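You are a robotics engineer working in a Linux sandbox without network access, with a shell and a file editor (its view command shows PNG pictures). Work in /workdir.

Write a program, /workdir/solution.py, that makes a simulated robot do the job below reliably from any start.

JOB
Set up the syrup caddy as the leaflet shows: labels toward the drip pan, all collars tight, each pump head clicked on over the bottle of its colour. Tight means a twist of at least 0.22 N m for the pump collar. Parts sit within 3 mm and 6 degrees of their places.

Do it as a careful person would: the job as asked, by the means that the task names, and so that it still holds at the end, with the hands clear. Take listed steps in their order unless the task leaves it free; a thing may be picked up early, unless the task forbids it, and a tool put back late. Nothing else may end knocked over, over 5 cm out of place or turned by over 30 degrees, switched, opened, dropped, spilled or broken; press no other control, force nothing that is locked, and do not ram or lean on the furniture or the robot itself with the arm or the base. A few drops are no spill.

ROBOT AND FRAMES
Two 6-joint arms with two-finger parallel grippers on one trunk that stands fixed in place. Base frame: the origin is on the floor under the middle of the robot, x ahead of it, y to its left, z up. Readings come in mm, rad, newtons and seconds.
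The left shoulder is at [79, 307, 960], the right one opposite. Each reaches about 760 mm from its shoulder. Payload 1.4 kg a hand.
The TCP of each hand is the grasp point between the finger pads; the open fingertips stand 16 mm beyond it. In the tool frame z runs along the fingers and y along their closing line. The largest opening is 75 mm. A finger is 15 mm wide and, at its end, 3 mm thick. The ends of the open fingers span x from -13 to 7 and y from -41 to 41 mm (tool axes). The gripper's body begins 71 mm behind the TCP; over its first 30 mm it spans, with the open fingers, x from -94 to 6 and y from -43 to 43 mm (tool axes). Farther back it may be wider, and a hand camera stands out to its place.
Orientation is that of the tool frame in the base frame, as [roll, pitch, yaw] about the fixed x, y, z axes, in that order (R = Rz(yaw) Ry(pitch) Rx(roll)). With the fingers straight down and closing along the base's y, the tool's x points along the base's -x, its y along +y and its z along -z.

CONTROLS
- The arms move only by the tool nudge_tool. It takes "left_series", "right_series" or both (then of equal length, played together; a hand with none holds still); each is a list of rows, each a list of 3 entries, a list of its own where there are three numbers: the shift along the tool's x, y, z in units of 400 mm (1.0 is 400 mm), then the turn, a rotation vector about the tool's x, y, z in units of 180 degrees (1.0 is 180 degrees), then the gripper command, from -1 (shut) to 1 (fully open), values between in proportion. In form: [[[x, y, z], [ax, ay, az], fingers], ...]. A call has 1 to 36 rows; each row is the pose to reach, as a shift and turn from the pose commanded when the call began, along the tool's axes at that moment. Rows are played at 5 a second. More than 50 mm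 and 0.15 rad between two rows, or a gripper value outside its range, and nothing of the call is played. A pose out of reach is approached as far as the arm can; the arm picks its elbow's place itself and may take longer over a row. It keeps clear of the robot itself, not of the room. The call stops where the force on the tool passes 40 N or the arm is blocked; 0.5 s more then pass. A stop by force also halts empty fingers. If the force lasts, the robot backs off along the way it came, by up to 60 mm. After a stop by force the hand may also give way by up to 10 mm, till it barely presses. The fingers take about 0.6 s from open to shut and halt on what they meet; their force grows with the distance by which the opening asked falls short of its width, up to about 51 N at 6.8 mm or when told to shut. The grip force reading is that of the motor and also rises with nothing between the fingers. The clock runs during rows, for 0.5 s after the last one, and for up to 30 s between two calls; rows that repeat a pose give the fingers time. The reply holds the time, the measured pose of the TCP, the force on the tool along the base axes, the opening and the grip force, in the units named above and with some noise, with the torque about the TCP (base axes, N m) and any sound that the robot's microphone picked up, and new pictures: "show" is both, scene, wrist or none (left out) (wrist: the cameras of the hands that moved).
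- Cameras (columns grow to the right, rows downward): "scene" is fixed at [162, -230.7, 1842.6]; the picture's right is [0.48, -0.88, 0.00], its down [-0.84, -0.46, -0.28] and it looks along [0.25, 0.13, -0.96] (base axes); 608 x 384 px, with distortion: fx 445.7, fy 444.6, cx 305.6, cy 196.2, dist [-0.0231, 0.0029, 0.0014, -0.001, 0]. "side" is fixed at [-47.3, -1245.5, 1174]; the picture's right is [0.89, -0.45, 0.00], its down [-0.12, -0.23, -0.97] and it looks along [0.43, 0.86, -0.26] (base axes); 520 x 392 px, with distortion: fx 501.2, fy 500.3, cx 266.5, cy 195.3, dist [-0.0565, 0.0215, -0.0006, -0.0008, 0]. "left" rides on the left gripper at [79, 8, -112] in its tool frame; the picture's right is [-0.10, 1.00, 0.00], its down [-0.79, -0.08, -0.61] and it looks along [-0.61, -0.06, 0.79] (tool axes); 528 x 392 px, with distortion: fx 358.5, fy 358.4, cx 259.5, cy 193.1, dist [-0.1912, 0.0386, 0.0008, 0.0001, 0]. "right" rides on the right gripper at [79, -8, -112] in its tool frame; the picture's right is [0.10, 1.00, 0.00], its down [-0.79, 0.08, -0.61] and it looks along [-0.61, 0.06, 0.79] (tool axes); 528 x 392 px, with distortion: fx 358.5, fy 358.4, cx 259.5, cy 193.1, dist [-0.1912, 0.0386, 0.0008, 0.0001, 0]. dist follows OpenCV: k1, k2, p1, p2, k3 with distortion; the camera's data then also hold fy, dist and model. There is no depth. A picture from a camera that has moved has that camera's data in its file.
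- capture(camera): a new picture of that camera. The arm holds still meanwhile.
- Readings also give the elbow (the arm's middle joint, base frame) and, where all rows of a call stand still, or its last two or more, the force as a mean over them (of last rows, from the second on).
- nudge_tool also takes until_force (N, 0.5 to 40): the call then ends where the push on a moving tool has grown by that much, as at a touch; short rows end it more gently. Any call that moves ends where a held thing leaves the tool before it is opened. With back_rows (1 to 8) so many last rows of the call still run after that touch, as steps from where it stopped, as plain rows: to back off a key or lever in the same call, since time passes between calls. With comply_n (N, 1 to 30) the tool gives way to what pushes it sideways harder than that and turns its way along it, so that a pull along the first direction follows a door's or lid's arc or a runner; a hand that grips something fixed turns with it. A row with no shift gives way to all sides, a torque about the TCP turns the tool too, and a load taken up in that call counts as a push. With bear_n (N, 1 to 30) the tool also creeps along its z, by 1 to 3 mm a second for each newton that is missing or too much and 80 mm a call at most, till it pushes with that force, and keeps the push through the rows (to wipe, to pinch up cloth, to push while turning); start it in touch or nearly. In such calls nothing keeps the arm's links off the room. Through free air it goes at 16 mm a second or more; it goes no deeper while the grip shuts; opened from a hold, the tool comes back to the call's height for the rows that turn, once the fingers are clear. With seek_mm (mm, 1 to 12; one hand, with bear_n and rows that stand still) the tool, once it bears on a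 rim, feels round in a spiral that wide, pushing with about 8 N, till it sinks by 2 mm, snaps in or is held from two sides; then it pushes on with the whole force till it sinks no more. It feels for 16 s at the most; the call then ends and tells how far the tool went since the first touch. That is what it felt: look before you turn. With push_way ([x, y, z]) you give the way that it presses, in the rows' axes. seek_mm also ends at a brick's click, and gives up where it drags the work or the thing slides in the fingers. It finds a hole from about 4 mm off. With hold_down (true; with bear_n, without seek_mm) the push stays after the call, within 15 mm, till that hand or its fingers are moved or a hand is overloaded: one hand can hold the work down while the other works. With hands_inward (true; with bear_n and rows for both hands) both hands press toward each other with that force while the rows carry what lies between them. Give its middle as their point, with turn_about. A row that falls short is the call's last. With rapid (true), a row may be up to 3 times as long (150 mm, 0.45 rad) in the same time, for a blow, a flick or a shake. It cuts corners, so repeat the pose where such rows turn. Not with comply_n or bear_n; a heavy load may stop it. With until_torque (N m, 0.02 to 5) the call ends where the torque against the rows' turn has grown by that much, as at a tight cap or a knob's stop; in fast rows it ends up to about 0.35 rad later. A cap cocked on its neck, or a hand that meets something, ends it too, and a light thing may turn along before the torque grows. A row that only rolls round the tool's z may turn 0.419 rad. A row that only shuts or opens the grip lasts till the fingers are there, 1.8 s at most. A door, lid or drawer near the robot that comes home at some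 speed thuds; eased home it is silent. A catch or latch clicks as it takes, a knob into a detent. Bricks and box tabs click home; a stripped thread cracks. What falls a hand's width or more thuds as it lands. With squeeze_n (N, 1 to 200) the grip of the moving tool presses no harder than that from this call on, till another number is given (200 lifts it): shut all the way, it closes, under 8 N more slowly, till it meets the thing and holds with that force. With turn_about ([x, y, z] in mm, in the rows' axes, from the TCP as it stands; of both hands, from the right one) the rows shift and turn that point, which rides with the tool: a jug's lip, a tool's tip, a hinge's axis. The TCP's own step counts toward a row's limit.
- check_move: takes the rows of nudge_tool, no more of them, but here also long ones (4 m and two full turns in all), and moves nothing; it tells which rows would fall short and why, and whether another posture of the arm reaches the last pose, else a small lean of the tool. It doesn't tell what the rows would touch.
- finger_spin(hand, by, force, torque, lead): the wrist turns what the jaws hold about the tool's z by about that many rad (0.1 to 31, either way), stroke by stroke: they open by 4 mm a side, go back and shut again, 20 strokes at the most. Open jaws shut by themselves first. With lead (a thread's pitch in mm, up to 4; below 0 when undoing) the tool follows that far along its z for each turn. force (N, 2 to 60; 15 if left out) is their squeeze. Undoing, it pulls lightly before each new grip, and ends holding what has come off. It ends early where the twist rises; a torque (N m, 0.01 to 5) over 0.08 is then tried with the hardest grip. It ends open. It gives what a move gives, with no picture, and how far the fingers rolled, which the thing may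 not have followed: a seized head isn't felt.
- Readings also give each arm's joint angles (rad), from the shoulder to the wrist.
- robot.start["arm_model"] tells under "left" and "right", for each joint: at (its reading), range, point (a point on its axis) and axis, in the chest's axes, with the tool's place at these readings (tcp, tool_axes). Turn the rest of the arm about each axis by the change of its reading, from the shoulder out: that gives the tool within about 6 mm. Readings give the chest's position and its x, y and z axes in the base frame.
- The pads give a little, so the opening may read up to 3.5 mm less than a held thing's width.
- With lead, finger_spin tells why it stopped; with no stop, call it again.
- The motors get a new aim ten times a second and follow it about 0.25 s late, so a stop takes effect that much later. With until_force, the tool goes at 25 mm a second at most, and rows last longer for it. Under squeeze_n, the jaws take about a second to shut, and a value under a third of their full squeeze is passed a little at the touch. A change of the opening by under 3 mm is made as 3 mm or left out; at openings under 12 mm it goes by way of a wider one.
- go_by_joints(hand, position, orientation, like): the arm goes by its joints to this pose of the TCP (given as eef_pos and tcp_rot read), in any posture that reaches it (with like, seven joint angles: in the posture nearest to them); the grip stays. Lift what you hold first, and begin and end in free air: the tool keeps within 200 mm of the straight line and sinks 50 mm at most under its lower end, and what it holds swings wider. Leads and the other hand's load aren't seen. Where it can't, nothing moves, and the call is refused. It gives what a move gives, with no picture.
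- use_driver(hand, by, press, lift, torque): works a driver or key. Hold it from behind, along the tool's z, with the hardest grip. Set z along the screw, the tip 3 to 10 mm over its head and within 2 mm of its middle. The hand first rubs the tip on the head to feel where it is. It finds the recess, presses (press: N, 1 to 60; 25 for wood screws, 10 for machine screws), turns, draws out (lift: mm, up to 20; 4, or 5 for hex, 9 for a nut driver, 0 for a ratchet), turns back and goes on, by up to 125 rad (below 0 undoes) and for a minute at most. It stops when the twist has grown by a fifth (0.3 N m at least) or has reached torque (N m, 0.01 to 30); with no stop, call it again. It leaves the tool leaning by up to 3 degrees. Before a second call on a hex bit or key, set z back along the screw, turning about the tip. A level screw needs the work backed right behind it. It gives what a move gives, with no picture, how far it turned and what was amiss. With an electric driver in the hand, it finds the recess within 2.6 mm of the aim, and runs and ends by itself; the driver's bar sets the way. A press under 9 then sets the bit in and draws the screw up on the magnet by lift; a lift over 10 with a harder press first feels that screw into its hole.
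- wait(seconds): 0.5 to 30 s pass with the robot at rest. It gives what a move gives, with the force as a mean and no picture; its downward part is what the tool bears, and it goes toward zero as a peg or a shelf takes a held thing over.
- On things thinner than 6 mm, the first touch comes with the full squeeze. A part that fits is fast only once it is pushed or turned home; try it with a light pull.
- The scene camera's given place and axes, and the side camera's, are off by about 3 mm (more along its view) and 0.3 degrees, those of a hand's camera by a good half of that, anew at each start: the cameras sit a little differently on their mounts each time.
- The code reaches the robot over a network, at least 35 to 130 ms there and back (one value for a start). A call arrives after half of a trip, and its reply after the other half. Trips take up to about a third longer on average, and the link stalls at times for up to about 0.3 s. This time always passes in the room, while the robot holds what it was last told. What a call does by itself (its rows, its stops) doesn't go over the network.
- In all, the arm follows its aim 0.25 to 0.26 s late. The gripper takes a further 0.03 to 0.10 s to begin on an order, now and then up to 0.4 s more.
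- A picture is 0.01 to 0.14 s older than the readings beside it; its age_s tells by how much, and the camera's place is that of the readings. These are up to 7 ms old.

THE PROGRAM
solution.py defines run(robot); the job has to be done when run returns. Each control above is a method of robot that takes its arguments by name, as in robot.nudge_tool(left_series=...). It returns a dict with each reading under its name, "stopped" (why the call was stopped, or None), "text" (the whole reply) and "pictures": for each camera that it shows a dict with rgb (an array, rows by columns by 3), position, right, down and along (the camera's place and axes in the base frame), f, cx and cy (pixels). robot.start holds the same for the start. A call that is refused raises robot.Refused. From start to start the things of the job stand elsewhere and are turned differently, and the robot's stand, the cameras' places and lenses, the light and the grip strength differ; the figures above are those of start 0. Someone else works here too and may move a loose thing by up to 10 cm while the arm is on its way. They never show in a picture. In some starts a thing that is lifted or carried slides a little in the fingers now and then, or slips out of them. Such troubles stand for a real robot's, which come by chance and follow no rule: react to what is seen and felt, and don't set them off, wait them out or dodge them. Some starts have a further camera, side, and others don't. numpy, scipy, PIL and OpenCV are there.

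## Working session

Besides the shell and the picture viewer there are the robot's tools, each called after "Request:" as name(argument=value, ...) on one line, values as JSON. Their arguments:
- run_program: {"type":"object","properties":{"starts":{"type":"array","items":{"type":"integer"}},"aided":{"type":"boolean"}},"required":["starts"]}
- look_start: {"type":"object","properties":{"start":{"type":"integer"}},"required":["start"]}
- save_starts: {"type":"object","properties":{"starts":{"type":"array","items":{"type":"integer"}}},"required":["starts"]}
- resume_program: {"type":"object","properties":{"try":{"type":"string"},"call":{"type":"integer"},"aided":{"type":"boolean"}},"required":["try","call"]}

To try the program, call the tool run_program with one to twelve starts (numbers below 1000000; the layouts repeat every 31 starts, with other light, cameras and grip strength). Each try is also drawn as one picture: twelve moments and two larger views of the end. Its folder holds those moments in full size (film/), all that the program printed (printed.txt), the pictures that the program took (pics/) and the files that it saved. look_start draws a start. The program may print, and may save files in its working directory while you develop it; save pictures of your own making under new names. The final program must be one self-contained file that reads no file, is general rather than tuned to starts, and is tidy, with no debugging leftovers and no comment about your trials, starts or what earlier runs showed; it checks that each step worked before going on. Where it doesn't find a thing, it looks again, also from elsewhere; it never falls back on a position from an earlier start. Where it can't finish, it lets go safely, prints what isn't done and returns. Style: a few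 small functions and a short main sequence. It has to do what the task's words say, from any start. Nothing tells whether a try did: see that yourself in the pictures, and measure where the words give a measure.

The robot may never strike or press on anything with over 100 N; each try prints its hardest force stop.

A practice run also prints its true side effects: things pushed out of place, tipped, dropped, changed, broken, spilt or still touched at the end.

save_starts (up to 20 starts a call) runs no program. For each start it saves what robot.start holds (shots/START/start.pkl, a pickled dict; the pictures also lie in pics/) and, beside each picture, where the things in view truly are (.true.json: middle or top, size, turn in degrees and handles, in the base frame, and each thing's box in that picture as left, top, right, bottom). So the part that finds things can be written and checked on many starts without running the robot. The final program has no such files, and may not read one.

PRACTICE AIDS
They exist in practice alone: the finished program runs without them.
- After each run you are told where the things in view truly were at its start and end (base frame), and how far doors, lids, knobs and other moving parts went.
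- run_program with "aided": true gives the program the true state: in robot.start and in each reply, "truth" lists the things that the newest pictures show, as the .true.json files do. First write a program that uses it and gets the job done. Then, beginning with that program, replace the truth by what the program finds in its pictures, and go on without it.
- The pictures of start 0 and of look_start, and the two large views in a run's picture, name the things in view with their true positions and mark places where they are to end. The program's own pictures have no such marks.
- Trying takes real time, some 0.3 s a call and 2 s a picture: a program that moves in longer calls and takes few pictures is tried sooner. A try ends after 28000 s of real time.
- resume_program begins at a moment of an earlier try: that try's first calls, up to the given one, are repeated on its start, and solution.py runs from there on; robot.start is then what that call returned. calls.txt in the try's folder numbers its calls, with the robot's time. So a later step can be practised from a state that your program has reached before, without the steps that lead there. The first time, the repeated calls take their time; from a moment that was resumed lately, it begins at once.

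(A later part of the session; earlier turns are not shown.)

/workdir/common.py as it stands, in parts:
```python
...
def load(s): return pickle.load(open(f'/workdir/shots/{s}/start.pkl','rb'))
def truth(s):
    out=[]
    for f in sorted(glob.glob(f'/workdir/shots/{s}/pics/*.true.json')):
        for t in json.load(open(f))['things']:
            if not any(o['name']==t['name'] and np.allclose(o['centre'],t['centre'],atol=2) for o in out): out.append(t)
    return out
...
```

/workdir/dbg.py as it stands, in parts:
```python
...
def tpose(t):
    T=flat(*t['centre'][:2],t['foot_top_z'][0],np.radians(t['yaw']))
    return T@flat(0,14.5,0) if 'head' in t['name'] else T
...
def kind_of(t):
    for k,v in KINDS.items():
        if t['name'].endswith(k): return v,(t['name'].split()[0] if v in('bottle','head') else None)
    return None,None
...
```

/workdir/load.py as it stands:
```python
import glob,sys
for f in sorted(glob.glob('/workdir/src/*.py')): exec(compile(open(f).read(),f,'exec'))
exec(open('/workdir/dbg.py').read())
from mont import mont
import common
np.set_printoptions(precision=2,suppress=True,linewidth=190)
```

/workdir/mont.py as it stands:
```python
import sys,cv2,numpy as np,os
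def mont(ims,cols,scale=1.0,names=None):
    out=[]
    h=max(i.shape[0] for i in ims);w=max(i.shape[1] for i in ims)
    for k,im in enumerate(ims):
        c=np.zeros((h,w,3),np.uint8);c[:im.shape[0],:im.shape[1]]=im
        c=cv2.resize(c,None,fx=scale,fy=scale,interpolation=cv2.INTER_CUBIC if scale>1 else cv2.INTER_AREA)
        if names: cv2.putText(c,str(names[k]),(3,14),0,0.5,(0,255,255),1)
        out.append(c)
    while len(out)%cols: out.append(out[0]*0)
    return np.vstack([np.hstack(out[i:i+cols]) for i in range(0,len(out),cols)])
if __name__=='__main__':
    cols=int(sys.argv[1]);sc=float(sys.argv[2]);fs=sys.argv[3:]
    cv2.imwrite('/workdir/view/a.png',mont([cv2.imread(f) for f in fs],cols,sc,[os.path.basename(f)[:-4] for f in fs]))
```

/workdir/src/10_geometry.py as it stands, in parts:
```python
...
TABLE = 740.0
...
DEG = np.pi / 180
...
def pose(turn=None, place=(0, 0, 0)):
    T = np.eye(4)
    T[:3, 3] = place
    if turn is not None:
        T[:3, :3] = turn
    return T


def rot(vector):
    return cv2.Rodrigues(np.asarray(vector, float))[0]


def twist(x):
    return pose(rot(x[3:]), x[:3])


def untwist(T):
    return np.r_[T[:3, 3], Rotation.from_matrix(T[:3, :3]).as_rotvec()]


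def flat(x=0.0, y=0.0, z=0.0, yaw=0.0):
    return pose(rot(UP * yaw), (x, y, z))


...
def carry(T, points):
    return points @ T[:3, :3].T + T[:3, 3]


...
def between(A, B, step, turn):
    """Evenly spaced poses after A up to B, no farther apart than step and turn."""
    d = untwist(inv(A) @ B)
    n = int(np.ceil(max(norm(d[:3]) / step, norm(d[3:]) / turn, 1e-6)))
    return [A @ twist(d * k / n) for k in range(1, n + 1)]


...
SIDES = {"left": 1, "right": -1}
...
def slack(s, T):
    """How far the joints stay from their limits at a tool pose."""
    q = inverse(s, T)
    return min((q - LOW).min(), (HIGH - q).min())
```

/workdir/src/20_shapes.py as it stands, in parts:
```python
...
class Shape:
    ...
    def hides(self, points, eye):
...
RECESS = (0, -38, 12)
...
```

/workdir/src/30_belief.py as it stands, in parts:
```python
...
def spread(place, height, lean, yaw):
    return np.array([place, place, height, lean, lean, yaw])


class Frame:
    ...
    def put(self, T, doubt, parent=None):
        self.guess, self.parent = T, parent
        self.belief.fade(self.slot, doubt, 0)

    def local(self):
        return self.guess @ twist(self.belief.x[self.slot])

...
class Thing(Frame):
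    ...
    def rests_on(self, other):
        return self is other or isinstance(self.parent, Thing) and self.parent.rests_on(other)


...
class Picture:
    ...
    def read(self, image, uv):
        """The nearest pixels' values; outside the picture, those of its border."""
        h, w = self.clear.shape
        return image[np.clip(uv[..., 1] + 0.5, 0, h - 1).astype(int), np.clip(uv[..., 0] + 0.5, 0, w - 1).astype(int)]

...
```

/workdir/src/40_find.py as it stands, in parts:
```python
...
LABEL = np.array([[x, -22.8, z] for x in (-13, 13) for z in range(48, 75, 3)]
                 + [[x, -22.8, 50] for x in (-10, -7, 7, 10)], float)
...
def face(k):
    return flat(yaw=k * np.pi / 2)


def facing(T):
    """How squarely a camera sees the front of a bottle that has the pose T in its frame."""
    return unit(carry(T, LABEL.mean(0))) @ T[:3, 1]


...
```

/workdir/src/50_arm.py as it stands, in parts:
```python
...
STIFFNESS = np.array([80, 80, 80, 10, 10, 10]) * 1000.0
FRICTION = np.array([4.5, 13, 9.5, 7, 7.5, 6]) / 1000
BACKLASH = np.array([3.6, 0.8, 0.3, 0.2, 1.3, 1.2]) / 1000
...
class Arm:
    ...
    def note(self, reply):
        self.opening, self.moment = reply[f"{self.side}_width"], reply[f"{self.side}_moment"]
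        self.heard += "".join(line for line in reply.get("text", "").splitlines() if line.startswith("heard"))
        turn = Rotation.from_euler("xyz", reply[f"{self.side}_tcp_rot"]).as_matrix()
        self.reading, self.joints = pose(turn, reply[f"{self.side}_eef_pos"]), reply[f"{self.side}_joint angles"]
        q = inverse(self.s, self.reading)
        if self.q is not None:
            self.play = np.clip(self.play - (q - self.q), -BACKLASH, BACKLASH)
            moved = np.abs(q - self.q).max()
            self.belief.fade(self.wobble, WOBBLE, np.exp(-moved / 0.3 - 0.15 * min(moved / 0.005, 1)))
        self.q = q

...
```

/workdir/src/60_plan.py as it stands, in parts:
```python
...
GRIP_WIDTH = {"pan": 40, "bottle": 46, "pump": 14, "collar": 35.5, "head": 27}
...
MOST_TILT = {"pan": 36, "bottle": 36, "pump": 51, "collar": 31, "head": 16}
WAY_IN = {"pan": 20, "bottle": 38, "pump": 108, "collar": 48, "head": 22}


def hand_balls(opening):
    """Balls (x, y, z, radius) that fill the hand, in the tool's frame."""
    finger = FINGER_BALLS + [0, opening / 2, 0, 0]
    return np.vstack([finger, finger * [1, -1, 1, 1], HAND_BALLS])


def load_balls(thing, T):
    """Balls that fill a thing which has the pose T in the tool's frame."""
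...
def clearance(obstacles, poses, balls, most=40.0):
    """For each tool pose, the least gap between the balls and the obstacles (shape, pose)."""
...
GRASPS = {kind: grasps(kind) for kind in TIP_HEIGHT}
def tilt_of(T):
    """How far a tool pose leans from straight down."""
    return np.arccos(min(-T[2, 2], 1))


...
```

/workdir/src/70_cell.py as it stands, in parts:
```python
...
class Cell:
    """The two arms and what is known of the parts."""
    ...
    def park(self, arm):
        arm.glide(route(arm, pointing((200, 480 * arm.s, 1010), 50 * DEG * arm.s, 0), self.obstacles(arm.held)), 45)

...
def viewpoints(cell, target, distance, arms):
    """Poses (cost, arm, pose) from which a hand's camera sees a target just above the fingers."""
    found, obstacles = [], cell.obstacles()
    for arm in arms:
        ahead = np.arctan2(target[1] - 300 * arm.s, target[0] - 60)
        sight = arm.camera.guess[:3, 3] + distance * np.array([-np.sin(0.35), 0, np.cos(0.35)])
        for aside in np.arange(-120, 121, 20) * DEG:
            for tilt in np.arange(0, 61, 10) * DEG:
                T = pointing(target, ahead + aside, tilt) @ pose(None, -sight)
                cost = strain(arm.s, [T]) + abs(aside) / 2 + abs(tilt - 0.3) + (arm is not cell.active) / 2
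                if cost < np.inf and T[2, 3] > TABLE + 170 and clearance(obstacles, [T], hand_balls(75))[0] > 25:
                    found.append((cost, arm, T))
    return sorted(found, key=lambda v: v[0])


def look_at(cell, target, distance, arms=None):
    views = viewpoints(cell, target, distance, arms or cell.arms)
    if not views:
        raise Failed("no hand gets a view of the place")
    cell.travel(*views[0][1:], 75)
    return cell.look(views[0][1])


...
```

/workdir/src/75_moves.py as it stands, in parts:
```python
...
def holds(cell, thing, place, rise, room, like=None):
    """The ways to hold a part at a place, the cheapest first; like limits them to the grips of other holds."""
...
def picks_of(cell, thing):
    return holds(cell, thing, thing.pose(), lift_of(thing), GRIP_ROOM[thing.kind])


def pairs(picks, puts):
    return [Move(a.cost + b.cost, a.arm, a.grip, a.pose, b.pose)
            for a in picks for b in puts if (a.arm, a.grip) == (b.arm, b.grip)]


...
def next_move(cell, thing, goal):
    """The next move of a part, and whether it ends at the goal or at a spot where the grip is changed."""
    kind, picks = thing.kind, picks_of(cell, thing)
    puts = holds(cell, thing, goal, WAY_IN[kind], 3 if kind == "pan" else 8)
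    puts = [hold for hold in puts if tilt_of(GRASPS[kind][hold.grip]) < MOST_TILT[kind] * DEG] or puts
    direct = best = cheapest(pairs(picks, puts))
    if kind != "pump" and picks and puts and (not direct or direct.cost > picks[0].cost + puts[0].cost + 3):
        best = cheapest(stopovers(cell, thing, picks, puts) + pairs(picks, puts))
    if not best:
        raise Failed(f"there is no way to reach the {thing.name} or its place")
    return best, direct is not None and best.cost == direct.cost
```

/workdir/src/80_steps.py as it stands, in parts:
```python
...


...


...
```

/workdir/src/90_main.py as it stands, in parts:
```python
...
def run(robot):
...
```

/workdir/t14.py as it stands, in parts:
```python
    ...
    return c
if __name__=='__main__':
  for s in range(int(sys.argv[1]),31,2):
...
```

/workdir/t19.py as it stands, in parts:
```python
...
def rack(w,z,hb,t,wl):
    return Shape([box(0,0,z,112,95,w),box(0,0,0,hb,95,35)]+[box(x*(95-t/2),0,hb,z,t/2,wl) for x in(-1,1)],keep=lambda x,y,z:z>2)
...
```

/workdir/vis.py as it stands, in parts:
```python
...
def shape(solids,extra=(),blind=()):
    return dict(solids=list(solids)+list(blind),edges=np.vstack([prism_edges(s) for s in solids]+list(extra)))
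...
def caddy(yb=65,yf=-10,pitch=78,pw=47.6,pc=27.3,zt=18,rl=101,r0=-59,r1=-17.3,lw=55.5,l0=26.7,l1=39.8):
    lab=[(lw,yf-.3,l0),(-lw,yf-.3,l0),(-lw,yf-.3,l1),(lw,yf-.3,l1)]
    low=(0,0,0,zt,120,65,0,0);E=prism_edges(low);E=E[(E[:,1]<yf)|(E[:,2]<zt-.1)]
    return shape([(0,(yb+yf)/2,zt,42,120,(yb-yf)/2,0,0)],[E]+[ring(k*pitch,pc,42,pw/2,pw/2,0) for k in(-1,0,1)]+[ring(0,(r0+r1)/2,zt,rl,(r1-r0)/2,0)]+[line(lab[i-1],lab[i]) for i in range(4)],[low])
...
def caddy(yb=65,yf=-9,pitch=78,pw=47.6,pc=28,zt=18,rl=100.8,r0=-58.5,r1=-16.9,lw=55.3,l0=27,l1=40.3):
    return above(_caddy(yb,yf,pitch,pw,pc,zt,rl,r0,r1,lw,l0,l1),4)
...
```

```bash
        raise Failed(f"the {arm.held.name} has left the fingers")
    cell.look(arm)


def let_go(cell, arm, parent, T, doubt, room):
    """Opens the fingers by room, draws back and checks that the part is at the pose T on its parent."""
    arm.relax()
    thing, arm.held = arm.held, None
    thing.put(T, doubt, parent)
    arm.fingers(arm.opening + room)
    arm.glide([backed_off(arm.pose(), 55)], 14)
    expected = thing.pose()
    cell.look(arm)
    confirm(thing, expected)


def set_down(cell, arm, spot):
    thing = arm.held
    cell.travel(arm, shifted(spot @ inv(thing.local()), UP * 20))
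    look_holding(cell, arm)
    T = spot @ inv(thing.local())
    arm.glide([shifted(T, UP * 6)], 8)
    arm.follow(arm.line([shifted(T, UP * -2)], 3), -1.5 * UP)
    P = thing.pose()
    let_go(cell, arm, None, flat(*P[:2, 3], TABLE, yaw_of(P)), spread(2, 0.3, 0.002, 0.04), 16)


def move_aside(cell, thing, kept=()):
    """Moves a part to a roomy spot near the robot, clear of the shapes in kept."""
    move = cheapest(stopovers(cell, thing, picks_of(cell, thing), kept=kept))
    if not move:
        raise Failed(f"there is no room for the {thing.name}")
    pick(cell, thing, move)
    set_down(cell, move.arm, move.end)


def fetch(cell, thing, goal):
    """Gets a part into a grip in which it can be put at goal(); gives the arm and the turn it will have there."""
    for _ in range(4):
        move, direct = next_move(cell, thing, goal())
        turn = inv(goal()) @ move.end
        pick(cell, thing, move)
        if direct:
            return move.arm, turn
        set_down(cell, move.arm, move.end)
    raise Failed(f"no good grip was found for the {thing.name}")


# ---------------------------------------------------------------- fitting parts together

RIMS = {"pan": [(7, 0)], "bottle": [(30, 0)], "pump": [(100, 0), (28, 72)], "collar": [(38, 0), (26, 0)],
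        "head": [(12, 0)]}
PECKS = [(0, 0), (0, 0), (1.5, 0), (-1.5, 0), (0, 1.5), (0, -1.5)]
SEATED = {"pan": spread(0.7, 1, 0.005, 0.004), "bottle": spread(0.8, 0.7, 0.004, 0.03),
          "pump": spread(0.7, 1, 0.01, 0), "collar": spread(0.7, 1.5, 0.01, 0), "head": spread(0.5, 1, 0.01, 0.04)}


class Fitting:
    """A held part on its way into the seat whose pose seat() gives."""

    def __init__(self, cell, arm, seat):
        self.cell, self.arm, self.thing, self.seat = cell, arm, arm.held, seat

    def at(self, height, x=0.0, y=0.0):
        return self.seat() @ flat(x, y, height) @ inv(self.thing.local())

    def height(self):
        return (inv(self.seat()) @ self.thing.pose())[2, 3]

    def line_up(self, target, lead=0):
        """Brings the part just over a rim, to target(gap), minding its axis at the height lead."""
        self.arm.glide([target(9)], 8)
        look_holding(self.cell, self.arm)
        point = carry(self.thing.local(), UP * lead)
        self.arm.settle(target(9), point, 1, 2)
        self.arm.glide([target(4)], 2.5)
        self.arm.settle(target(4), point, 0.7, 2)

    def enter(self, rim, lead):
        """Gets the part past a rim that it meets at that height, trying round about if it lands on it."""
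        for x, y in PECKS:
            self.line_up(lambda gap: self.at(rim + gap, x, y), lead)
            self.arm.follow(self.arm.line([self.at(rim - 6, x, y)], 1.5))
            for force in (0, 5, 9) if self.thing.kind == "head" else (0, 4):
                if force:
                    self.arm.press(self.at(rim - 6, x, y), -force * UP)
                if self.height() < rim - 4:
                    return
            self.arm.relax()
        raise Failed(f"the {self.thing.name} does not go in")

    def sink(self):
        for rim, lead in RIMS[self.thing.kind]:
            self.enter(rim, lead)
        self.arm.follow(self.arm.line([self.at(-2)], 3))
        for force in (2, 5):
            self.arm.press(self.at(-2), -force * UP)
            if self.height() < 2.5:
                return
        raise Failed(f"the {self.thing.name} does not go all the way down")

    def dip(self):
        """Dips the pan's front edge into the recess, slides it to the wall and lays the pan flat."""
        turn = flat(yaw=np.pi * (self.seat()[:3, 1] @ self.cell.caddy.pose()[:3, 1] < 0))

        def edge_at(x, y, z, roll=8 * DEG):
            return self.seat() @ turn @ pose(rot([roll, 0, 0]), (x, y - 20, z)) @ flat(0, 20) @ turn @ inv(self.thing.local())

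        for y in (3, 4.5, 2):
            self.line_up(lambda gap: edge_at(0, y, 7 + gap))
            axes = (self.seat() @ turn)[:3, :3]
            for place, force in (((0, y, 1), (0, 0, -2)), ((3, y, 1), (2, 0, -2)), ((-3, y, 1), (-2, 0, -2)),
                                 ((0, -1.5, 1), (0, -2.5, -2)), ((0, -1, -1, 0), (0, -1.5, -3))):
                self.arm.follow(self.arm.line([edge_at(*place)], 2), axes @ force)
            for x, y_ in ((0, 0), (2, 1), (-2, -1), (2, -1), (-2, 1)):
                self.arm.press(self.at(-1.5), axes @ (x, y_, -3))
                if self.height() < 1.5:
                    return
            self.arm.relax()
        raise Failed("the pan does not go into its recess")

    def click(self):
        """Gets a head onto the stem and pushes till it snaps on."""
        self.arm.heard = ""
        self.enter(*RIMS["head"][0])
        try:
            for force in (14, 22, 30, 30):
                if "snap" not in self.arm.heard:
                    self.arm.bear(force)
            self.arm.resume()
        except Stopped:
            pass
        if "snap" not in self.arm.heard:
            raise Failed(f"the {self.thing.name} does not click on")

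    def carry_out(self):
        kind = self.thing.kind
        self.cell.travel(self.arm, self.at(WAY_IN[kind] + 4))
        try:
            {"pan": self.dip, "head": self.click}.get(kind, self.sink)()
        except Failed:
            self.arm.relax()
            self.arm.glide([shifted(self.arm.pose(), UP * (WAY_IN[kind] - self.height()))], 8)
            raise


def install(cell, thing, parent, T):
    """Puts a part into its seat, which has the pose T on the parent."""
    locate(cell, parent)
    locate(cell, thing)
    arm, turn = fetch(cell, thing, lambda: parent.pose() @ T)
    Fitting(cell, arm, lambda: parent.pose() @ T @ turn).carry_out()
    let_go(cell, arm, parent, T @ turn, SEATED[thing.kind], 5 if thing.kind == "pan" else 12)
    off = untwist(inv(T @ turn) @ thing.local())
    if norm(off[:3]) > 3 or abs(off[5]) > 5.5 * DEG:
        raise Failed(f"the {thing.name} does not sit right")


def front_face(cell, bottle):
    """The face that bears a bottle's label; the hands look round the bottle till that is clear."""
    for attempt in range(6):
        locate(cell, bottle)
        faces, T = label_candidates(bottle), bottle.pose()
        if len(faces) == 1:
            return faces[0]
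        views = []
        for cost, arm, view in viewpoints(cell, carry(T, UP * 65), 260, cell.arms):
            back = inv(view @ arm.camera.guess)
            for k in faces:
                hidden = any(shape.hides(carry(inv(P) @ T @ face(k), LABEL), inv(back @ P)[:3, 3]).mean() > 0.3
                             for shape, P in cell.obstacles(bottle))
                if facing(back @ T @ face(k)) > 0.35 and not hidden:
                    views.append((cost - 4 * facing(back @ T @ face(k)), arm, view))
        if views and attempt != 3:
            cell.travel(*cheapest(views)[1:], 75)
            cell.look(cell.active)
        else:
            move_aside(cell, bottle)
    raise Failed(f"the label of the {bottle.name} is not to be seen")


# ---------------------------------------------------------------- screwing a collar on

PITCH, TIGHT = 2.0, 0.45


def strokes(cell, collar):
    """The arm, its lean and the longest run of headings (falling) through which it can turn a collar."""
    place, obstacles, runs = collar.pose()[:3, 3] + UP * TIP_HEIGHT["collar"], cell.obstacles(collar), []
    yaws = np.arange(180, -181, -10) * DEG
    for arm in cell.arms:
        for tilt in (15, 10, 20, 25, 30, 35, 40):
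            poses = [by_tip(place, yaw, tilt * DEG) for yaw in yaws]
            good = np.array([slack(arm.s, T) > 0.2 for T in poses]) & (clearance(obstacles, poses, hand_balls(48)) > 2)
            for span in np.split(np.arange(len(yaws)), np.flatnonzero(np.diff(good)) + 1):
                if good[span[0]] and len(span) > 3:
                    runs.append((abs(tilt - 15) / 4 - len(span) - (arm is cell.active), arm, tilt * DEG, yaws[span]))
    if not runs:
        raise Failed("there is no room to turn the collar")
    return cheapest(runs)[1:]


def tighten(cell, collar):
    """Runs a collar down its thread with a light grip, then twists it tight with the hardest."""
    arm, tilt, yaws = strokes(cell, collar)

    def at(yaw):
        return by_tip(collar.pose()[:3, 3] + UP * TIP_HEIGHT["collar"], yaw, tilt)

    def arc(a, b):
        return [at(yaw) for yaw in np.linspace(a, b, int(abs(a - b) / 0.125) + 2)[1:]]

    def swing_back(yaw):
        arm.fingers(48)
        arm.follow(arc(yaw, yaws[0]))
        arm.settle(at(yaws[0]), within=2, tries=1)

    def turned_to():
        yaw = yaws[0] - (yaws[0] - yaw_of(arm.pose()) + 0.3) % (2 * np.pi) + 0.3
        collar.guess = shifted(collar.guess, -UP * (yaws[0] - yaw) * PITCH / (2 * np.pi))
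        return yaw

    middle = yaws[len(yaws) // 2]
    reach_for(cell, arm, collar, lambda: at(middle), 50)
    swing_back(middle)
    for _ in range(int(26 / (yaws[0] - yaws[-1])) + 4):
        arm.fingers(0, squeeze_n=14)
        if not gripped(arm, collar):
            raise Failed("the fingers missed the collar")
        try:
            arm.follow(arc(yaws[0], yaws[-1]), until_torque=0.15)
        except Stopped:
            swing_back(turned_to())
            arm.fingers(0, squeeze_n=200)
            for yaw in np.arange(yaws[0], max(yaws[-1], yaws[0] - 60 * DEG), -6 * DEG)[1:]:
                arm.follow([at(yaw)])
                if arm.moment[2] > TIGHT:
                    let_go_of(arm, 48)
                    cell.belief.loosen(collar.slot, spread(0.5, 1.5, 0.01, 0))
                    cell.belief.loosen(collar.parent.slot, spread(0.6, 0, 0.003, 0.04))
                    cell.look(arm)
                    return
        swing_back(turned_to())
    raise Failed("the collar does not get tight")


def let_go_of(arm, opening):
    arm.relax()
    arm.fingers(opening)
    arm.glide([backed_off(arm.pose(), 55)], 14)


# ---------------------------------------------------------------- bringing the caddy within reach

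CADDY_GRASPS = [by_tip((x, 28, 28), yaw * DEG, tilt * DEG) for x in (-39, 39) for yaw in (90, 270)
                for tilt in (25, 35, 45)]


def distance_out(place, arms):
    return min(np.hypot(place[0] - 60, place[1] - 300 * arm.s) for arm in arms)


def overreach(cell, T):
    """By how much the caddy at the pose T stands too far off for the hands to work upright over it."""
    pockets = carry(T, np.array(list(POCKETS.values()), float))
    by_rack = [min(cell.arms, key=lambda arm: distance_out(cell.rack.pose()[:2, 3], [arm]))]
    return max(max(distance_out(p, cell.arms) - 465, distance_out(p, by_rack) - 560, 0) for p in pockets)


def sweep(cell, goal):
    return [cell.caddy.pose()] + between(cell.caddy.pose(), goal, 20, 1)


def in_the_way(cell, goal):
    """The loose things that the caddy would come near on its way to the goal."""
    backs, found = [inv(T) for T in sweep(cell, goal)], []
    for thing in cell.things:
        if thing.parent is None and thing is not cell.caddy:
            rim = carry(thing.pose(), np.vstack(thing.shape.hulls)[::3] * [1, 1, 0] + UP * 10)
            gaps = cell.caddy.shape.distance(np.stack([carry(back, rim) for back in backs])).min(1)
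            if gaps.min() < min(20, gaps[0] - 3):
                found.append(thing)
    return found


def near_place(cell):
    """The best place for the caddy: within easy reach, well on the table, and with little in the way."""
    T, options = cell.caddy.pose(), []
    for x in range(0, -261, -15):
        for y in range(-200, 201, 20):
            goal = shifted(T, (x, y, 0))
            if goal[0, 3] > max(cell.low[0] + 115, 330):
                options.append((3 * overreach(cell, goal) + 0.15 * np.hypot(x, y), goal))
    best = np.inf, T
    for cost, goal in sorted(options, key=lambda v: v[0]):
        if cost < best[0]:
            best = cheapest([best, (cost + sum(1e3 if t is cell.rack else 45 for t in in_the_way(cell, goal)), goal)])
    return best[1]


def drag(cell, goal):
    """Takes the caddy by a wall between two pockets, eases its weight and slides it to the goal."""
    caddy, obstacles = cell.caddy, cell.obstacles(cell.caddy)
    options = []
    for arm in cell.arms:
        for grasp in CADDY_GRASPS:
            path = [T @ grasp for T in sweep(cell, goal)]
            path += [backed_off(path[0], 55), backed_off(path[-1], 55)]
            gap = clearance(obstacles, path, hand_balls(46)).min()
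            options.append((strain(arm.s, path) + 20 / max(gap, 1e-3) + abs(tilt_of(grasp) - 0.7), arm, grasp))
    cost, arm, grasp = cheapest(options)
    if cost > 20:
        raise Failed("no hand can get at the caddy")
    reach_for(cell, arm, caddy, lambda: caddy.pose() @ grasp, 46)
    arm.fingers(0, squeeze_n=200)
    shift = (goal[:3, 3] - caddy.pose()[:3, 3]) * [1, 1, 0]
    end, way, pull = shifted(arm.pose(), shift), unit(shift), 5.0
    try:
        for _ in range(int(norm(shift) / 30) + 6):
            left = arm.miss(end) @ way
            if left < 8 or arm.opening < 24:
                break
            aim = shifted(end, -way * max(left - 30, 0))
            arm.follow(arm.line([aim], 6), 5 * UP + pull * way)
            pull = np.clip(pull + 0.1 * arm.miss(aim) @ way, 0, 14)
    finally:
        arm.relax()
        T = flat(yaw=yaw_of(arm.pose()) - yaw_of(grasp))
        place = carry(arm.pose(), TIP) - carry(T @ grasp, TIP)
        caddy.put(shifted(T, [*place[:2], TABLE]), spread(5, 0.3, 0.002, 0.04))
    let_go_of(arm, 46)
    expected = caddy.pose()
    cell.look(arm)
    confirm(caddy, expected)
    look_at(cell, caddy.pose()[:3, 3], 300, [arm])


def bring_near(cell):
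    """Clears the way and slides the caddy to where the hands can work over it."""
    for thing in cell.parts:
        locate(cell, thing)
    if overreach(cell, cell.caddy.pose()) < 12:
        return
    goal = near_place(cell)
    for _ in range(8):
        blocking = in_the_way(cell, goal)
        if not blocking:
            break
        if cell.rack in blocking:
            raise Failed("the rack stands in the caddy's way")
        move_aside(cell, blocking[0], [(cell.caddy.shape, T) for T in sweep(cell, goal)])
    if not blocking and norm(goal[:2, 3] - cell.caddy.pose()[:2, 3]) > 10:
        drag(cell, goal)


E
cat > src/90_main.py <<'E'
# ---------------------------------------------------------------- the job

def put_pan(cell):
    locate(cell, cell.caddy)
    if distance_out(carry(cell.caddy.pose(), np.array(RECESS, float)), cell.arms) > 560:
        bring_near(cell)
    install(cell, cell.pan, cell.caddy, flat(*RECESS))


def put_bottle(cell, k):
    bottle = cell.bottles[k]
    front = front_face(cell, bottle)
    install(cell, bottle, cell.caddy, flat(*POCKETS[bottle.colour]) @ face(-front))
    if label_candidates(bottle) != [front]:
        raise Failed(f"the label of the {bottle.name} faces the wrong way")


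def put_pump(cell, k):
    """The pumps are taken from the near end of the rack."""
    locate(cell, cell.rack)
    free = [pump for pump in cell.pumps if pump.parent not in cell.bottles[:k]]
    pump = min(free, key=lambda t: -1 if t.lost or t.parent is not cell.rack else t.pose()[0, 3])
    install(cell, pump, cell.bottles[k], flat(z=26))


def put_collar(cell, k):
    install(cell, cell.collars[k], cell.bottles[k], flat(z=122))


def tighten_collar(cell, k):
    tighten(cell, cell.collars[k])


def put_head(cell, k):
    pump = next(pump for pump in cell.pumps if pump.parent is cell.bottles[k])
    install(cell, cell.heads[k], pump, flat(z=122, yaw=yaw_of(cell.caddy.pose()) - yaw_of(pump.pose())))


def put_away(cell, arm):
    """Puts the held part back: a pump into the rack, anything else onto the table."""
    thing, options = arm.held, []
    if thing.kind == "pump":
        taken = [pump.local() for pump in cell.pumps if pump.parent is cell.rack]
        spots = [cell.rack.pose() @ T for T in RACK_HOLES if all(norm((T - P)[:3, 3]) > 20 for P in taken)]
    else:
        spots = [spot for spots in free_spots(cell, thing) for spot in spots]
    for spot in spots:
        options.append(stance(arm.s, thing, inv(thing.local()), spot, 108 if thing.kind == "pump" else 25,
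                              cell.obstacles(thing), arm.opening + 14))
    if not options or cheapest(options)[1] is None:
        raise Failed(f"there is no place to put the {thing.name} back")
    if thing.kind == "pump":
        T = inv(cell.rack.pose()) @ cheapest(options)[1]
        Fitting(cell, arm, lambda: cell.rack.pose() @ T).carry_out()
        let_go(cell, arm, cell.rack, T, spread(1.5, 1, 0.02, 0), 12)
    else:
        set_down(cell, arm, cheapest(options)[1])


def free_hand(cell):
    """Gets the working hand empty and clear of the parts after a step has failed."""
    arm = cell.active
    if arm and arm.held and not gripped(arm, arm.held):
        arm.held.lose()
        arm.held = None
    if arm and arm.held:
        put_away(cell, arm)
    elif arm and arm.grip == -1:
        let_go_of(arm, arm.opening + 12)


def attempt(cell, step, *args):
    """Carries out a step, starting it afresh a few times if need be."""
    for _ in range(5):
        try:
            free_hand(cell)
            step(cell, *args)
            return True
        except Failed as trouble:
            print(f"{step.__name__}: {trouble}")
    return False


def run(robot):
    cell = Cell(robot)
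    steps = [(survey,), (put_pan,), (bring_near,)] + [
        (step, k) for step in (put_bottle, put_pump, put_collar, tighten_collar, put_head) for k in range(3)]
    while steps and attempt(cell, *steps[0]):
        steps.pop(0)
    attempt(cell, Cell.retire)
    for step, *args in steps:
        print("Not done:", step.__name__, *(list(POCKETS)[k] for k in args))
E
./mk.sh; df -h /workdir | tail -1; du -sh runs; ls runs/017_start28/pics | head -8
```

```text
1681 solution.py
/dev/vda        252G  2.2G   79G   3% /
601M	runs
450_left.json
450_left.png
451_right.json
451_right.png
452_scene.json
452_scene.png
457_scene.json
457_scene.png
```

```bash
cd /workdir && cat > fake.py <<'E'
"""offline logic test: kinematic robot, vision replaced by the belief itself"""
from load import *
import time,traceback
FRICTION*=1e-6;BACKLASH*=1e-6;STIFFNESS*=1e6
class Fake:
    class Refused(Exception): pass
    def __init__(s,n):
        s.start=common.load(n);s.st={k:v for k,v in s.start.items() if k.startswith(('left_','right_'))};s.t=0;s.pics=0;s.sq=200;s.strokes=0;s.log=[]
    def T(s,side): return pose(Rotation.from_euler('xyz',s.st[side+'_tcp_rot']).as_matrix(),s.st[side+'_eef_pos'])
    def set(s,side,T): s.st[side+'_tcp_rot']=Rotation.from_matrix(T[:3,:3]).as_euler('xyz');s.st[side+'_eef_pos']=T[:3,3]
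    def go_by_joints(s,hand,position,orientation,like): s.st[hand+'_tcp_rot']=orientation;s.st[hand+'_eef_pos']=position;return dict(s.st,stopped=None)
    def nudge_tool(s,**k):
        side='left' if 'left_series' in k else 'right';rows=k[side+'_series'];T=s.T(side);s.t+=.2*len(rows)+.7
        for r in rows:
            P=T@twist(np.r_[np.array(r[0])*400,np.array(r[1])*np.pi])
            if slack(SIDES[side],P)<0: s.log.append('REACH');break
        s.set(side,P);g=rows[-1][2];s.sq=k.get('squeeze_n',s.sq)
        s.st[side+'_width']=(g+1)*37.5 if g>-1 else GRIP_WIDTH.get(s.aim.kind,30)-1.3
        s.st[side+'_moment']=[0,0,.5];stop=None
        if 'until_torque' in k:
            s.strokes+=abs(untwist(inv(T)@P)[5]) if len(rows)<20 else .125*len(rows)
            if s.strokes>19: s.strokes=0;stop='torque'
        return dict(s.st,stopped=stop,text='heard: snap' if 'bear_n' in k else '')
R=[None];rng=np.random.default_rng(0)
def look(c,arm):
    R[0].pics+=1;back=inv(arm.camera.pose())
    for t in c.things: t.agreement=.7
    for b in c.bottles:
        for k in range(4):
            T=back@b.pose()@face(k);p=carry(T,LABEL.mean(0))
            if facing(T)>.25 and abs(p[0]/p[2])<.7 and -.55<p[1]/p[2]<.25 and p[2]>0 and not any(t.shape.hides(carry(inv(t.pose())@b.pose()@face(k),LABEL),inv(back@t.pose())[:3,3]).mean()>.5 for t in c.things if t is not b): b.faces[k]+=facing(T)*(1 if k==b.true else -1)
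Cell.look=look
def survey(c):
    for a in c.arms: c.park(a)
    tr=common.truth(R[0].n);free=list(c.parts)
    for t in tr:
        k,col=kind_of(t)
        if k and k!='pump':
            p=next(p for p in free if (p.kind,p.colour)==(k,col));free.remove(p);T=tpose(t)
            if k=='bottle': p.true=rng.integers(4);T=T@face(-p.true)
            p.put(T,spread(1,.3,.002,.01))
    if c.rack.lost:
        ps=np.array([t['centre'] for t in tr if kind_of(t)[0]=='pump']);d=ps[ps[:,0].argmax()]-ps[ps[:,0].argmin()];c.rack.put(flat(*ps[:,:2].mean(0),TABLE,np.arctan2(d[1],d[0])),np.ones(6))
    m=c.caddy.pose()[0,3];c.low[0],c.high[0]=m-280,m+130
    for a in c.arms:
        loose=np.array([t.pose()[:3,3] for t in c.things if t.parent is None and t is not c.rack])
        look_at(c,c.caddy.pose()[:3,3],380,[a]);look_at(c,loose[np.argsort(np.abs(loose[:,1]-300*a.s))[:4]].mean(0),320,[a])
    y=[t.pose()[1,3] for t in c.things];c.sides=min(y),max(y)+30
def hook(name,before=None,after=None):
    f=globals()[name]
    def g(*a,**k):
        if before: before(*a,**k)
        r=f(*a,**k)
        if after: after(r,*a,**k)
        return r
    g.__name__=name;globals()[name]=g
L=lambda x:R[0].log.append(x)
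hook('reach_for',lambda c,arm,t,*a:setattr(R[0],'aim',t))
hook('pick',lambda c,t,m:L('%s:%s%d'%(t.kind[:2],m.arm.side[0],round(np.degrees(tilt_of(GRASPS[t.kind][m.grip]))))+('(%d)'%m.cost if m.cost>6 else '')))
hook('set_down',lambda *a:L('v'))
hook('drag',lambda c,g:L('DRAG%s'%(g-c.caddy.pose())[:2,3].astype(int)),lambda r,c,g:L('over%d'%overreach(c,c.caddy.pose())))
hook('strokes',None,lambda r,*a:L('T%s%d/%d'%(r[0].side[0],np.degrees(r[1])+.5,np.degrees(r[2][0]-r[2][-1]))))
hook('viewpoints',lambda c,t,d,a:L('o') if d==260 else 0)
def chk(r,arm,goal,obst):
    balls=hand_balls(arm.opening)
    if arm.held: balls=np.vstack([balls,load_balls(arm.held,arm.held.local())])
    path=[arm.pose()]
    for T in r: path+=between(path[-1],T,10,.05)
    g=clearance(obst,path,balls)
    if g.min()<min(g[0],g[-1],12)-3: L('GAP%d'%g.min())
hook('route',None,chk)
print_=print
def print(*a,**k): L('!'+' '.join(map(str,a)))
if __name__=='__main__':
    for n in eval(sys.argv[1]):
        R[0]=Fake(n);R[0].n=n;t0=time.time()
        try: run(R[0])
        except Exception: L(traceback.format_exc())
        print_(n,'%ds %dp cpu%d'%(R[0].t,R[0].pics,time.time()-t0),*R[0].log,flush=True)
E
timeout 550 python3 fake.py "[0,1]"
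```

```text
0 5s 0p cpu0 Traceback (most recent call last):
  File "/workdir/fake.py", line 77, in <module>
    try: run(R[0])
         ~~~^^^^^^
  File "/workdir/src/90_main.py", line 88, in run
    while steps and attempt(cell, *steps[0]):
                    ~~~~~~~^^^^^^^^^^^^^^^^^
  File "/workdir/src/90_main.py", line 77, in attempt
    step(cell, *args)
    ~~~~^^^^^^^^^^^^^
  File "/workdir/src/70_cell.py", line 180, in survey
    picture = cell.overview()
  File "/workdir/src/70_cell.py", line 39, in overview
    return Picture(self.robot.capture(camera="scene")["pictures"]["scene"], self.camera)
                   ^^^^^^^^^^^^^^^^^^
AttributeError: 'Fake' object has no attribute 'capture'

1 5s 0p cpu0 Traceback (most recent call last):
  File "/workdir/fake.py", line 77, in <module>
    try: run(R[0])
         ~~~^^^^^^
  File "/workdir/src/90_main.py", line 88, in run
    while steps and attempt(cell, *steps[0]):
                    ~~~~~~~^^^^^^^^^^^^^^^^^
  File "/workdir/src/90_main.py", line 77, in attempt
    step(cell, *args)
    ~~~~^^^^^^^^^^^^^
  File "/workdir/src/70_cell.py", line 180, in survey
    picture = cell.overview()
  File "/workdir/src/70_cell.py", line 39, in overview
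    return Picture(self.robot.capture(camera="scene")["pictures"]["scene"], self.camera)
                   ^^^^^^^^^^^^^^^^^^
AttributeError: 'Fake' object has no attribute 'capture'
```

```bash
cd /workdir && sed -i "s/^from load import \*/exec(open('\/workdir\/load.py').read())/" fake.py && (timeout 550 python3 fake.py "[0,2]" > /tmp/a0 & timeout 550 python3 fake.py "[1,3]" > /tmp/a1; wait); cat /tmp/a0 /tmp/a1
```

```text
0 85s 12p cpu3 pa:r10 co:r25 v DRAG[-45 -40] !bring_near: no hand can get at the caddy DRAG[-45 -40] !bring_near: no hand can get at the caddy DRAG[-45 -40] !bring_near: no hand can get at the caddy DRAG[-45 -40] !bring_near: no hand can get at the caddy DRAG[-45 -40] !bring_near: no hand can get at the caddy !Not done: bring_near !Not done: put_bottle yellow !Not done: put_bottle red !Not done: put_bottle blue !Not done: put_pump yellow !Not done: put_pump red !Not done: put_pump blue !Not done: put_collar yellow !Not done: put_collar red !Not done: put_collar blue !Not done: tighten_collar yellow !Not done: tighten_collar red !Not done: tighten_collar blue !Not done: put_head yellow !Not done: put_head red !Not done: put_head blue
2 59s 8p cpu0 pa:r15 DRAG[-120  -20] !bring_near: no hand can get at the caddy DRAG[-120  -20] !bring_near: no hand can get at the caddy DRAG[-120  -20] !bring_near: no hand can get at the caddy DRAG[-120  -20] !bring_near: no hand can get at the caddy DRAG[-120  -20] !bring_near: no hand can get at the caddy !Not done: bring_near !Not done: put_bottle yellow !Not done: put_bottle red !Not done: put_bottle blue !Not done: put_pump yellow !Not done: put_pump red !Not done: put_pump blue !Not done: put_collar yellow !Not done: put_collar red !Not done: put_collar blue !Not done: tighten_collar yellow !Not done: tighten_collar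 red !Not done: tighten_collar blue !Not done: put_head yellow !Not done: put_head red !Not done: put_head blue
1 188s 27p cpu4 pa:r15 v DRAG[-75  20] !put_pan: no hand gets a view of the place pa:r15 REACH REACH REACH !put_pan: the arm fell short v pa:r15 REACH REACH REACH !put_pan: the arm fell short v pa:r15 REACH REACH REACH !put_pan: the arm fell short v pa:r15 REACH REACH REACH !put_pan: the arm fell short v !Not done: put_pan !Not done: bring_near !Not done: put_bottle yellow !Not done: put_bottle red !Not done: put_bottle blue !Not done: put_pump yellow !Not done: put_pump red !Not done: put_pump blue !Not done: put_collar yellow !Not done: put_collar red !Not done: put_collar blue !Not done: tighten_collar yellow !Not done: tighten_collar red !Not done: tighten_collar blue !Not done: put_head yellow !Not done: put_head red !Not done: put_head blue
3 79s 12p cpu1 pa:r20 co:r10 v DRAG[-120  -20] !bring_near: no hand can get at the caddy DRAG[-120  -20] !bring_near: no hand can get at the caddy DRAG[-120  -20] !bring_near: no hand can get at the caddy DRAG[-120  -20] !bring_near: no hand can get at the caddy DRAG[-120  -20] !bring_near: no hand can get at the caddy !Not done: bring_near !Not done: put_bottle yellow !Not done: put_bottle red !Not done: put_bottle blue !Not done: put_pump yellow !Not done: put_pump red !Not done: put_pump blue !Not done: put_collar yellow !Not done: put_collar red !Not done: put_collar blue !Not done: tighten_collar yellow !Not done: tighten_collar red !Not done: tighten_collar blue !Not done: put_head yellow !Not done: put_head red !Not done: put_head blue
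```

```bash
cd /workdir && cat > ed.py <<'E'
def sub(p,a,b):
    p='/workdir/'+p;s=open(p).read();assert s.count(a)==1,(p,a,s.count(a));open(p,'w').write(s.replace(a,b))
E
python3 - <<'E'
from ed import sub
p='src/75_moves.py'
sub(p,'''def pairs(picks''','''def puts_of(cell, thing, goal):
    grasps = GRASPS[thing.kind]
    puts = holds(cell, thing, goal, WAY_IN[thing.kind], 3 if thing is cell.pan else 8)
    if thing is cell.pan:
        dipped = goal @ pose(rot([DIP, 0, 0])) @ inv(goal)
        puts = [hold for hold in puts if slack(hold.arm.s, dipped @ hold.pose @ grasps[hold.grip]) > 0.15]
    return [hold for hold in puts if tilt_of(grasps[hold.grip]) < MOST_TILT[thing.kind] * DEG] or puts


def pairs(picks''')
sub(p,'''    kind, picks = thing.kind, picks_of(cell, thing)
    puts = holds(cell, thing, goal, WAY_IN[kind], 3 if kind == "pan" else 8)
    puts = [hold for hold in puts if tilt_of(GRASPS[kind][hold.grip]) < MOST_TILT[kind] * DEG] or puts
''','''    picks, puts = picks_of(cell, thing), puts_of(cell, thing, goal)
''')
sub(p,'if kind != "pump" and picks','if thing.kind != "pump" and picks')
sub('src/60_plan.py','"head": 22}\n','"head": 22}\nDIP = 8 * DEG\n')
p='src/80_steps.py'
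sub(p,'roll=8 * DEG','roll=DIP')
sub(p,'''    caddy, obstacles = cell.caddy, cell.obstacles(cell.caddy)
    options = []
''','''    caddy, options = cell.caddy, []
    obstacles = cell.obstacles(*[t for t in cell.things if t.rests_on(caddy)])
''')
sub(p,'''[:3, 3], 300, [arm])''','''[:3, 3], 340, [arm])''')
sub(p,'''    return max(max(distance_out(p, cell.arms) - 465, distance_out(p, by_rack) - 560, 0) for p in pockets)
''','''    excess = [max(distance_out(p, cell.arms) - 465, distance_out(p, by_rack) - 560) for p in pockets]
    if cell.pan.parent is not cell.caddy:
        excess.append(distance_out((T @ flat(*RECESS))[:3, 3], cell.arms) - 490)
    return max(*excess, 0)
''')
sub('src/70_cell.py','TABLE + 170','TABLE + 150')
sub('src/90_main.py','''    if distance_out(carry(cell.caddy.pose(), np.array(RECESS, float)), cell.arms) > 560:
''','''    if not any(hold.cost < 3 for hold in puts_of(cell, cell.pan, cell.caddy.pose() @ flat(*RECESS))):
''')
sub('fake.py',"def print(*a,**k): L('!'+' '.join(map(str,a)))","def print(*a,**k): L('!'+' '.join(map(str,a)) if a[0]!='Not done:' else '_')")
E
cat > both.sh <<'E'
#!/bin/bash
# both.sh script.py "list a" "list b"
(OMP_NUM_THREADS=1 timeout 570 python3 $1 "$2" > /tmp/a0 2>&1 & OMP_NUM_THREADS=1 timeout 570 python3 $1 "$3" > /tmp/a1 2>&1; wait); sort -n -s /tmp/a0 /tmp/a1
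E
chmod +x both.sh; ./both.sh fake.py "range(0,12,2)" "range(1,12,2)"
```

```text
0 919s 92p cpu12 pa:r10 co:r25 v DRAG[-45 -40] over5 bo:r25 o bo:l25 v bo:r15 bo:l35 v bo:r20 pu:r30 pu:r30 pu:r35 co:r20 co:r20 co:r30 Tr15/170 Tr10/210 Tr10/210 he:l15 v he:r15 he:r15 he:r15
1 968s 96p cpu12 pa:r15 v DRAG[-90  20] over2 pa:r30 bo:r35 o bo:l35 bo:l35 pu:r25 pu:r30 pu:r35 co:r30 co:l20 v co:r20 co:r20 Tr15/200 Tr15/199 Tr15/200 he:l15 v he:r15 he:l15 v he:r15 he:l15 v he:r15
2 981s 96p cpu14 pa:r15 DRAG[-120  -20] over0 bo:l35 bo:l20 v bo:r20 o bo:l15 v bo:r20 pu:r25 pu:r25 pu:r25 co:l30 co:r20 co:r20 Tr15/200 Tr15/199 Tr15/200 he:l15 v he:r15 he:l25 v he:r15 he:l15 v he:r15
3 920s 91p cpu12 pa:r20 co:r10 v DRAG[-120  -20] over1 bo:l20 bo:l20 bo:l20 v bo:r20 pu:r30 pu:r30 pu:r35 co:r20 co:l25 co:l30 Tl15/210 Tr15/169 Tr10/210 he:l15 he:l5 v he:r15 he:l25 v he:r15
4 918s 89p cpu11 pa:r10 DRAG[-60 -40] over6 o bo:l35 bo:l20 v bo:r20 o bo:l20 v bo:r20 pu:r25 pu:r25 pu:r25 co:l30 co:r25 co:r15 Tr15/160 Tr15/199 Tr15/200 he:r15 he:r15 he:l15 v he:r15
5 1006s 100p cpu16 pa:r20 co:r10 v DRAG[-150  -20] over3 bo:l30 o bo:l20 v bo:r20 bo:l20 v bo:r25 pu:r25 pu:r25 pu:r25 co:l25 co:r25 co:r20 Tr15/169 Tr15/200 Tr15/199 he:l15 v he:r15 he:l15 v he:r15 he:l15 v he:r15
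6 902s 88p cpu13 pa:r15 DRAG[-75   0] over0 bo:r30 o bo:l15 v bo:r20 bo:r15 pu:r25 pu:r25 pu:r25 co:l30 co:l10 v co:r25 co:r15 Tr15/180 Tr15/199 Tr15/200 he:r15 he:r15 he:l10 v he:r15
7 984s 99p cpu17 pa:r20 co:r10 v co:l20 v DRAG[-135    0] over0 bo:l25 bo:l25 bo:l20 v bo:r25 pu:r30 pu:r25 pu:r25 co:r20 co:l25 co:l30 Tl10/210 Tr10/190 Tr15/200 he:l10 v he:l15 he:l30 v he:r15 he:l10 v he:r15
8 858s 82p cpu12 pa:r10 DRAG[-30   0] over0 o o o bo:r30 bo:r35 bo:r15 pu:r25 pu:r25 pu:r30 co:r20 co:r20 co:r20 Tr10/210 Tr15/200 Tr15/200 he:l15 v he:r15 he:r15 he:r15
9 972s 95p cpu13 pa:r10 DRAG[-30 -20] over0 bo:l35 bo:l20 v bo:r15 bo:l25 v bo:r15 pu:r25 pu:r25 pu:r25 co:r25 co:r30 co:l10 v co:r15 Tr15/170 Tr15/199 Tr15/200 he:l15 v he:r15 he:r15 he:l10 v he:r15
10 919s 90p cpu14 pa:l20 DRAG[-150  -40] over0 o o bo:l15 bo:l20 o bo:l30 v bo:l25 pu:r30 pu:r30 pu:r35 co:l20 co:l20 co:l25 Tl15/200 Tr15/180 Tr15/200 he:l15 v he:l15 he:l15 he:l30 v he:r15
11 1016s 100p cpu18 pa:l40 v he:l15 v DRAG[-150  -40] over52 pa:l25 DRAG[-15   0] over40 o bo:l30 bo:l35 bo:l20 v bo:r35 pu:r30 pu:r30 pu:r30 co:l30 co:l25(6) v co:r25 co:r20 Tr20/130 Tr15/170 Tr10/210 he:l30 he:r15 he:l20 v he:r15
```

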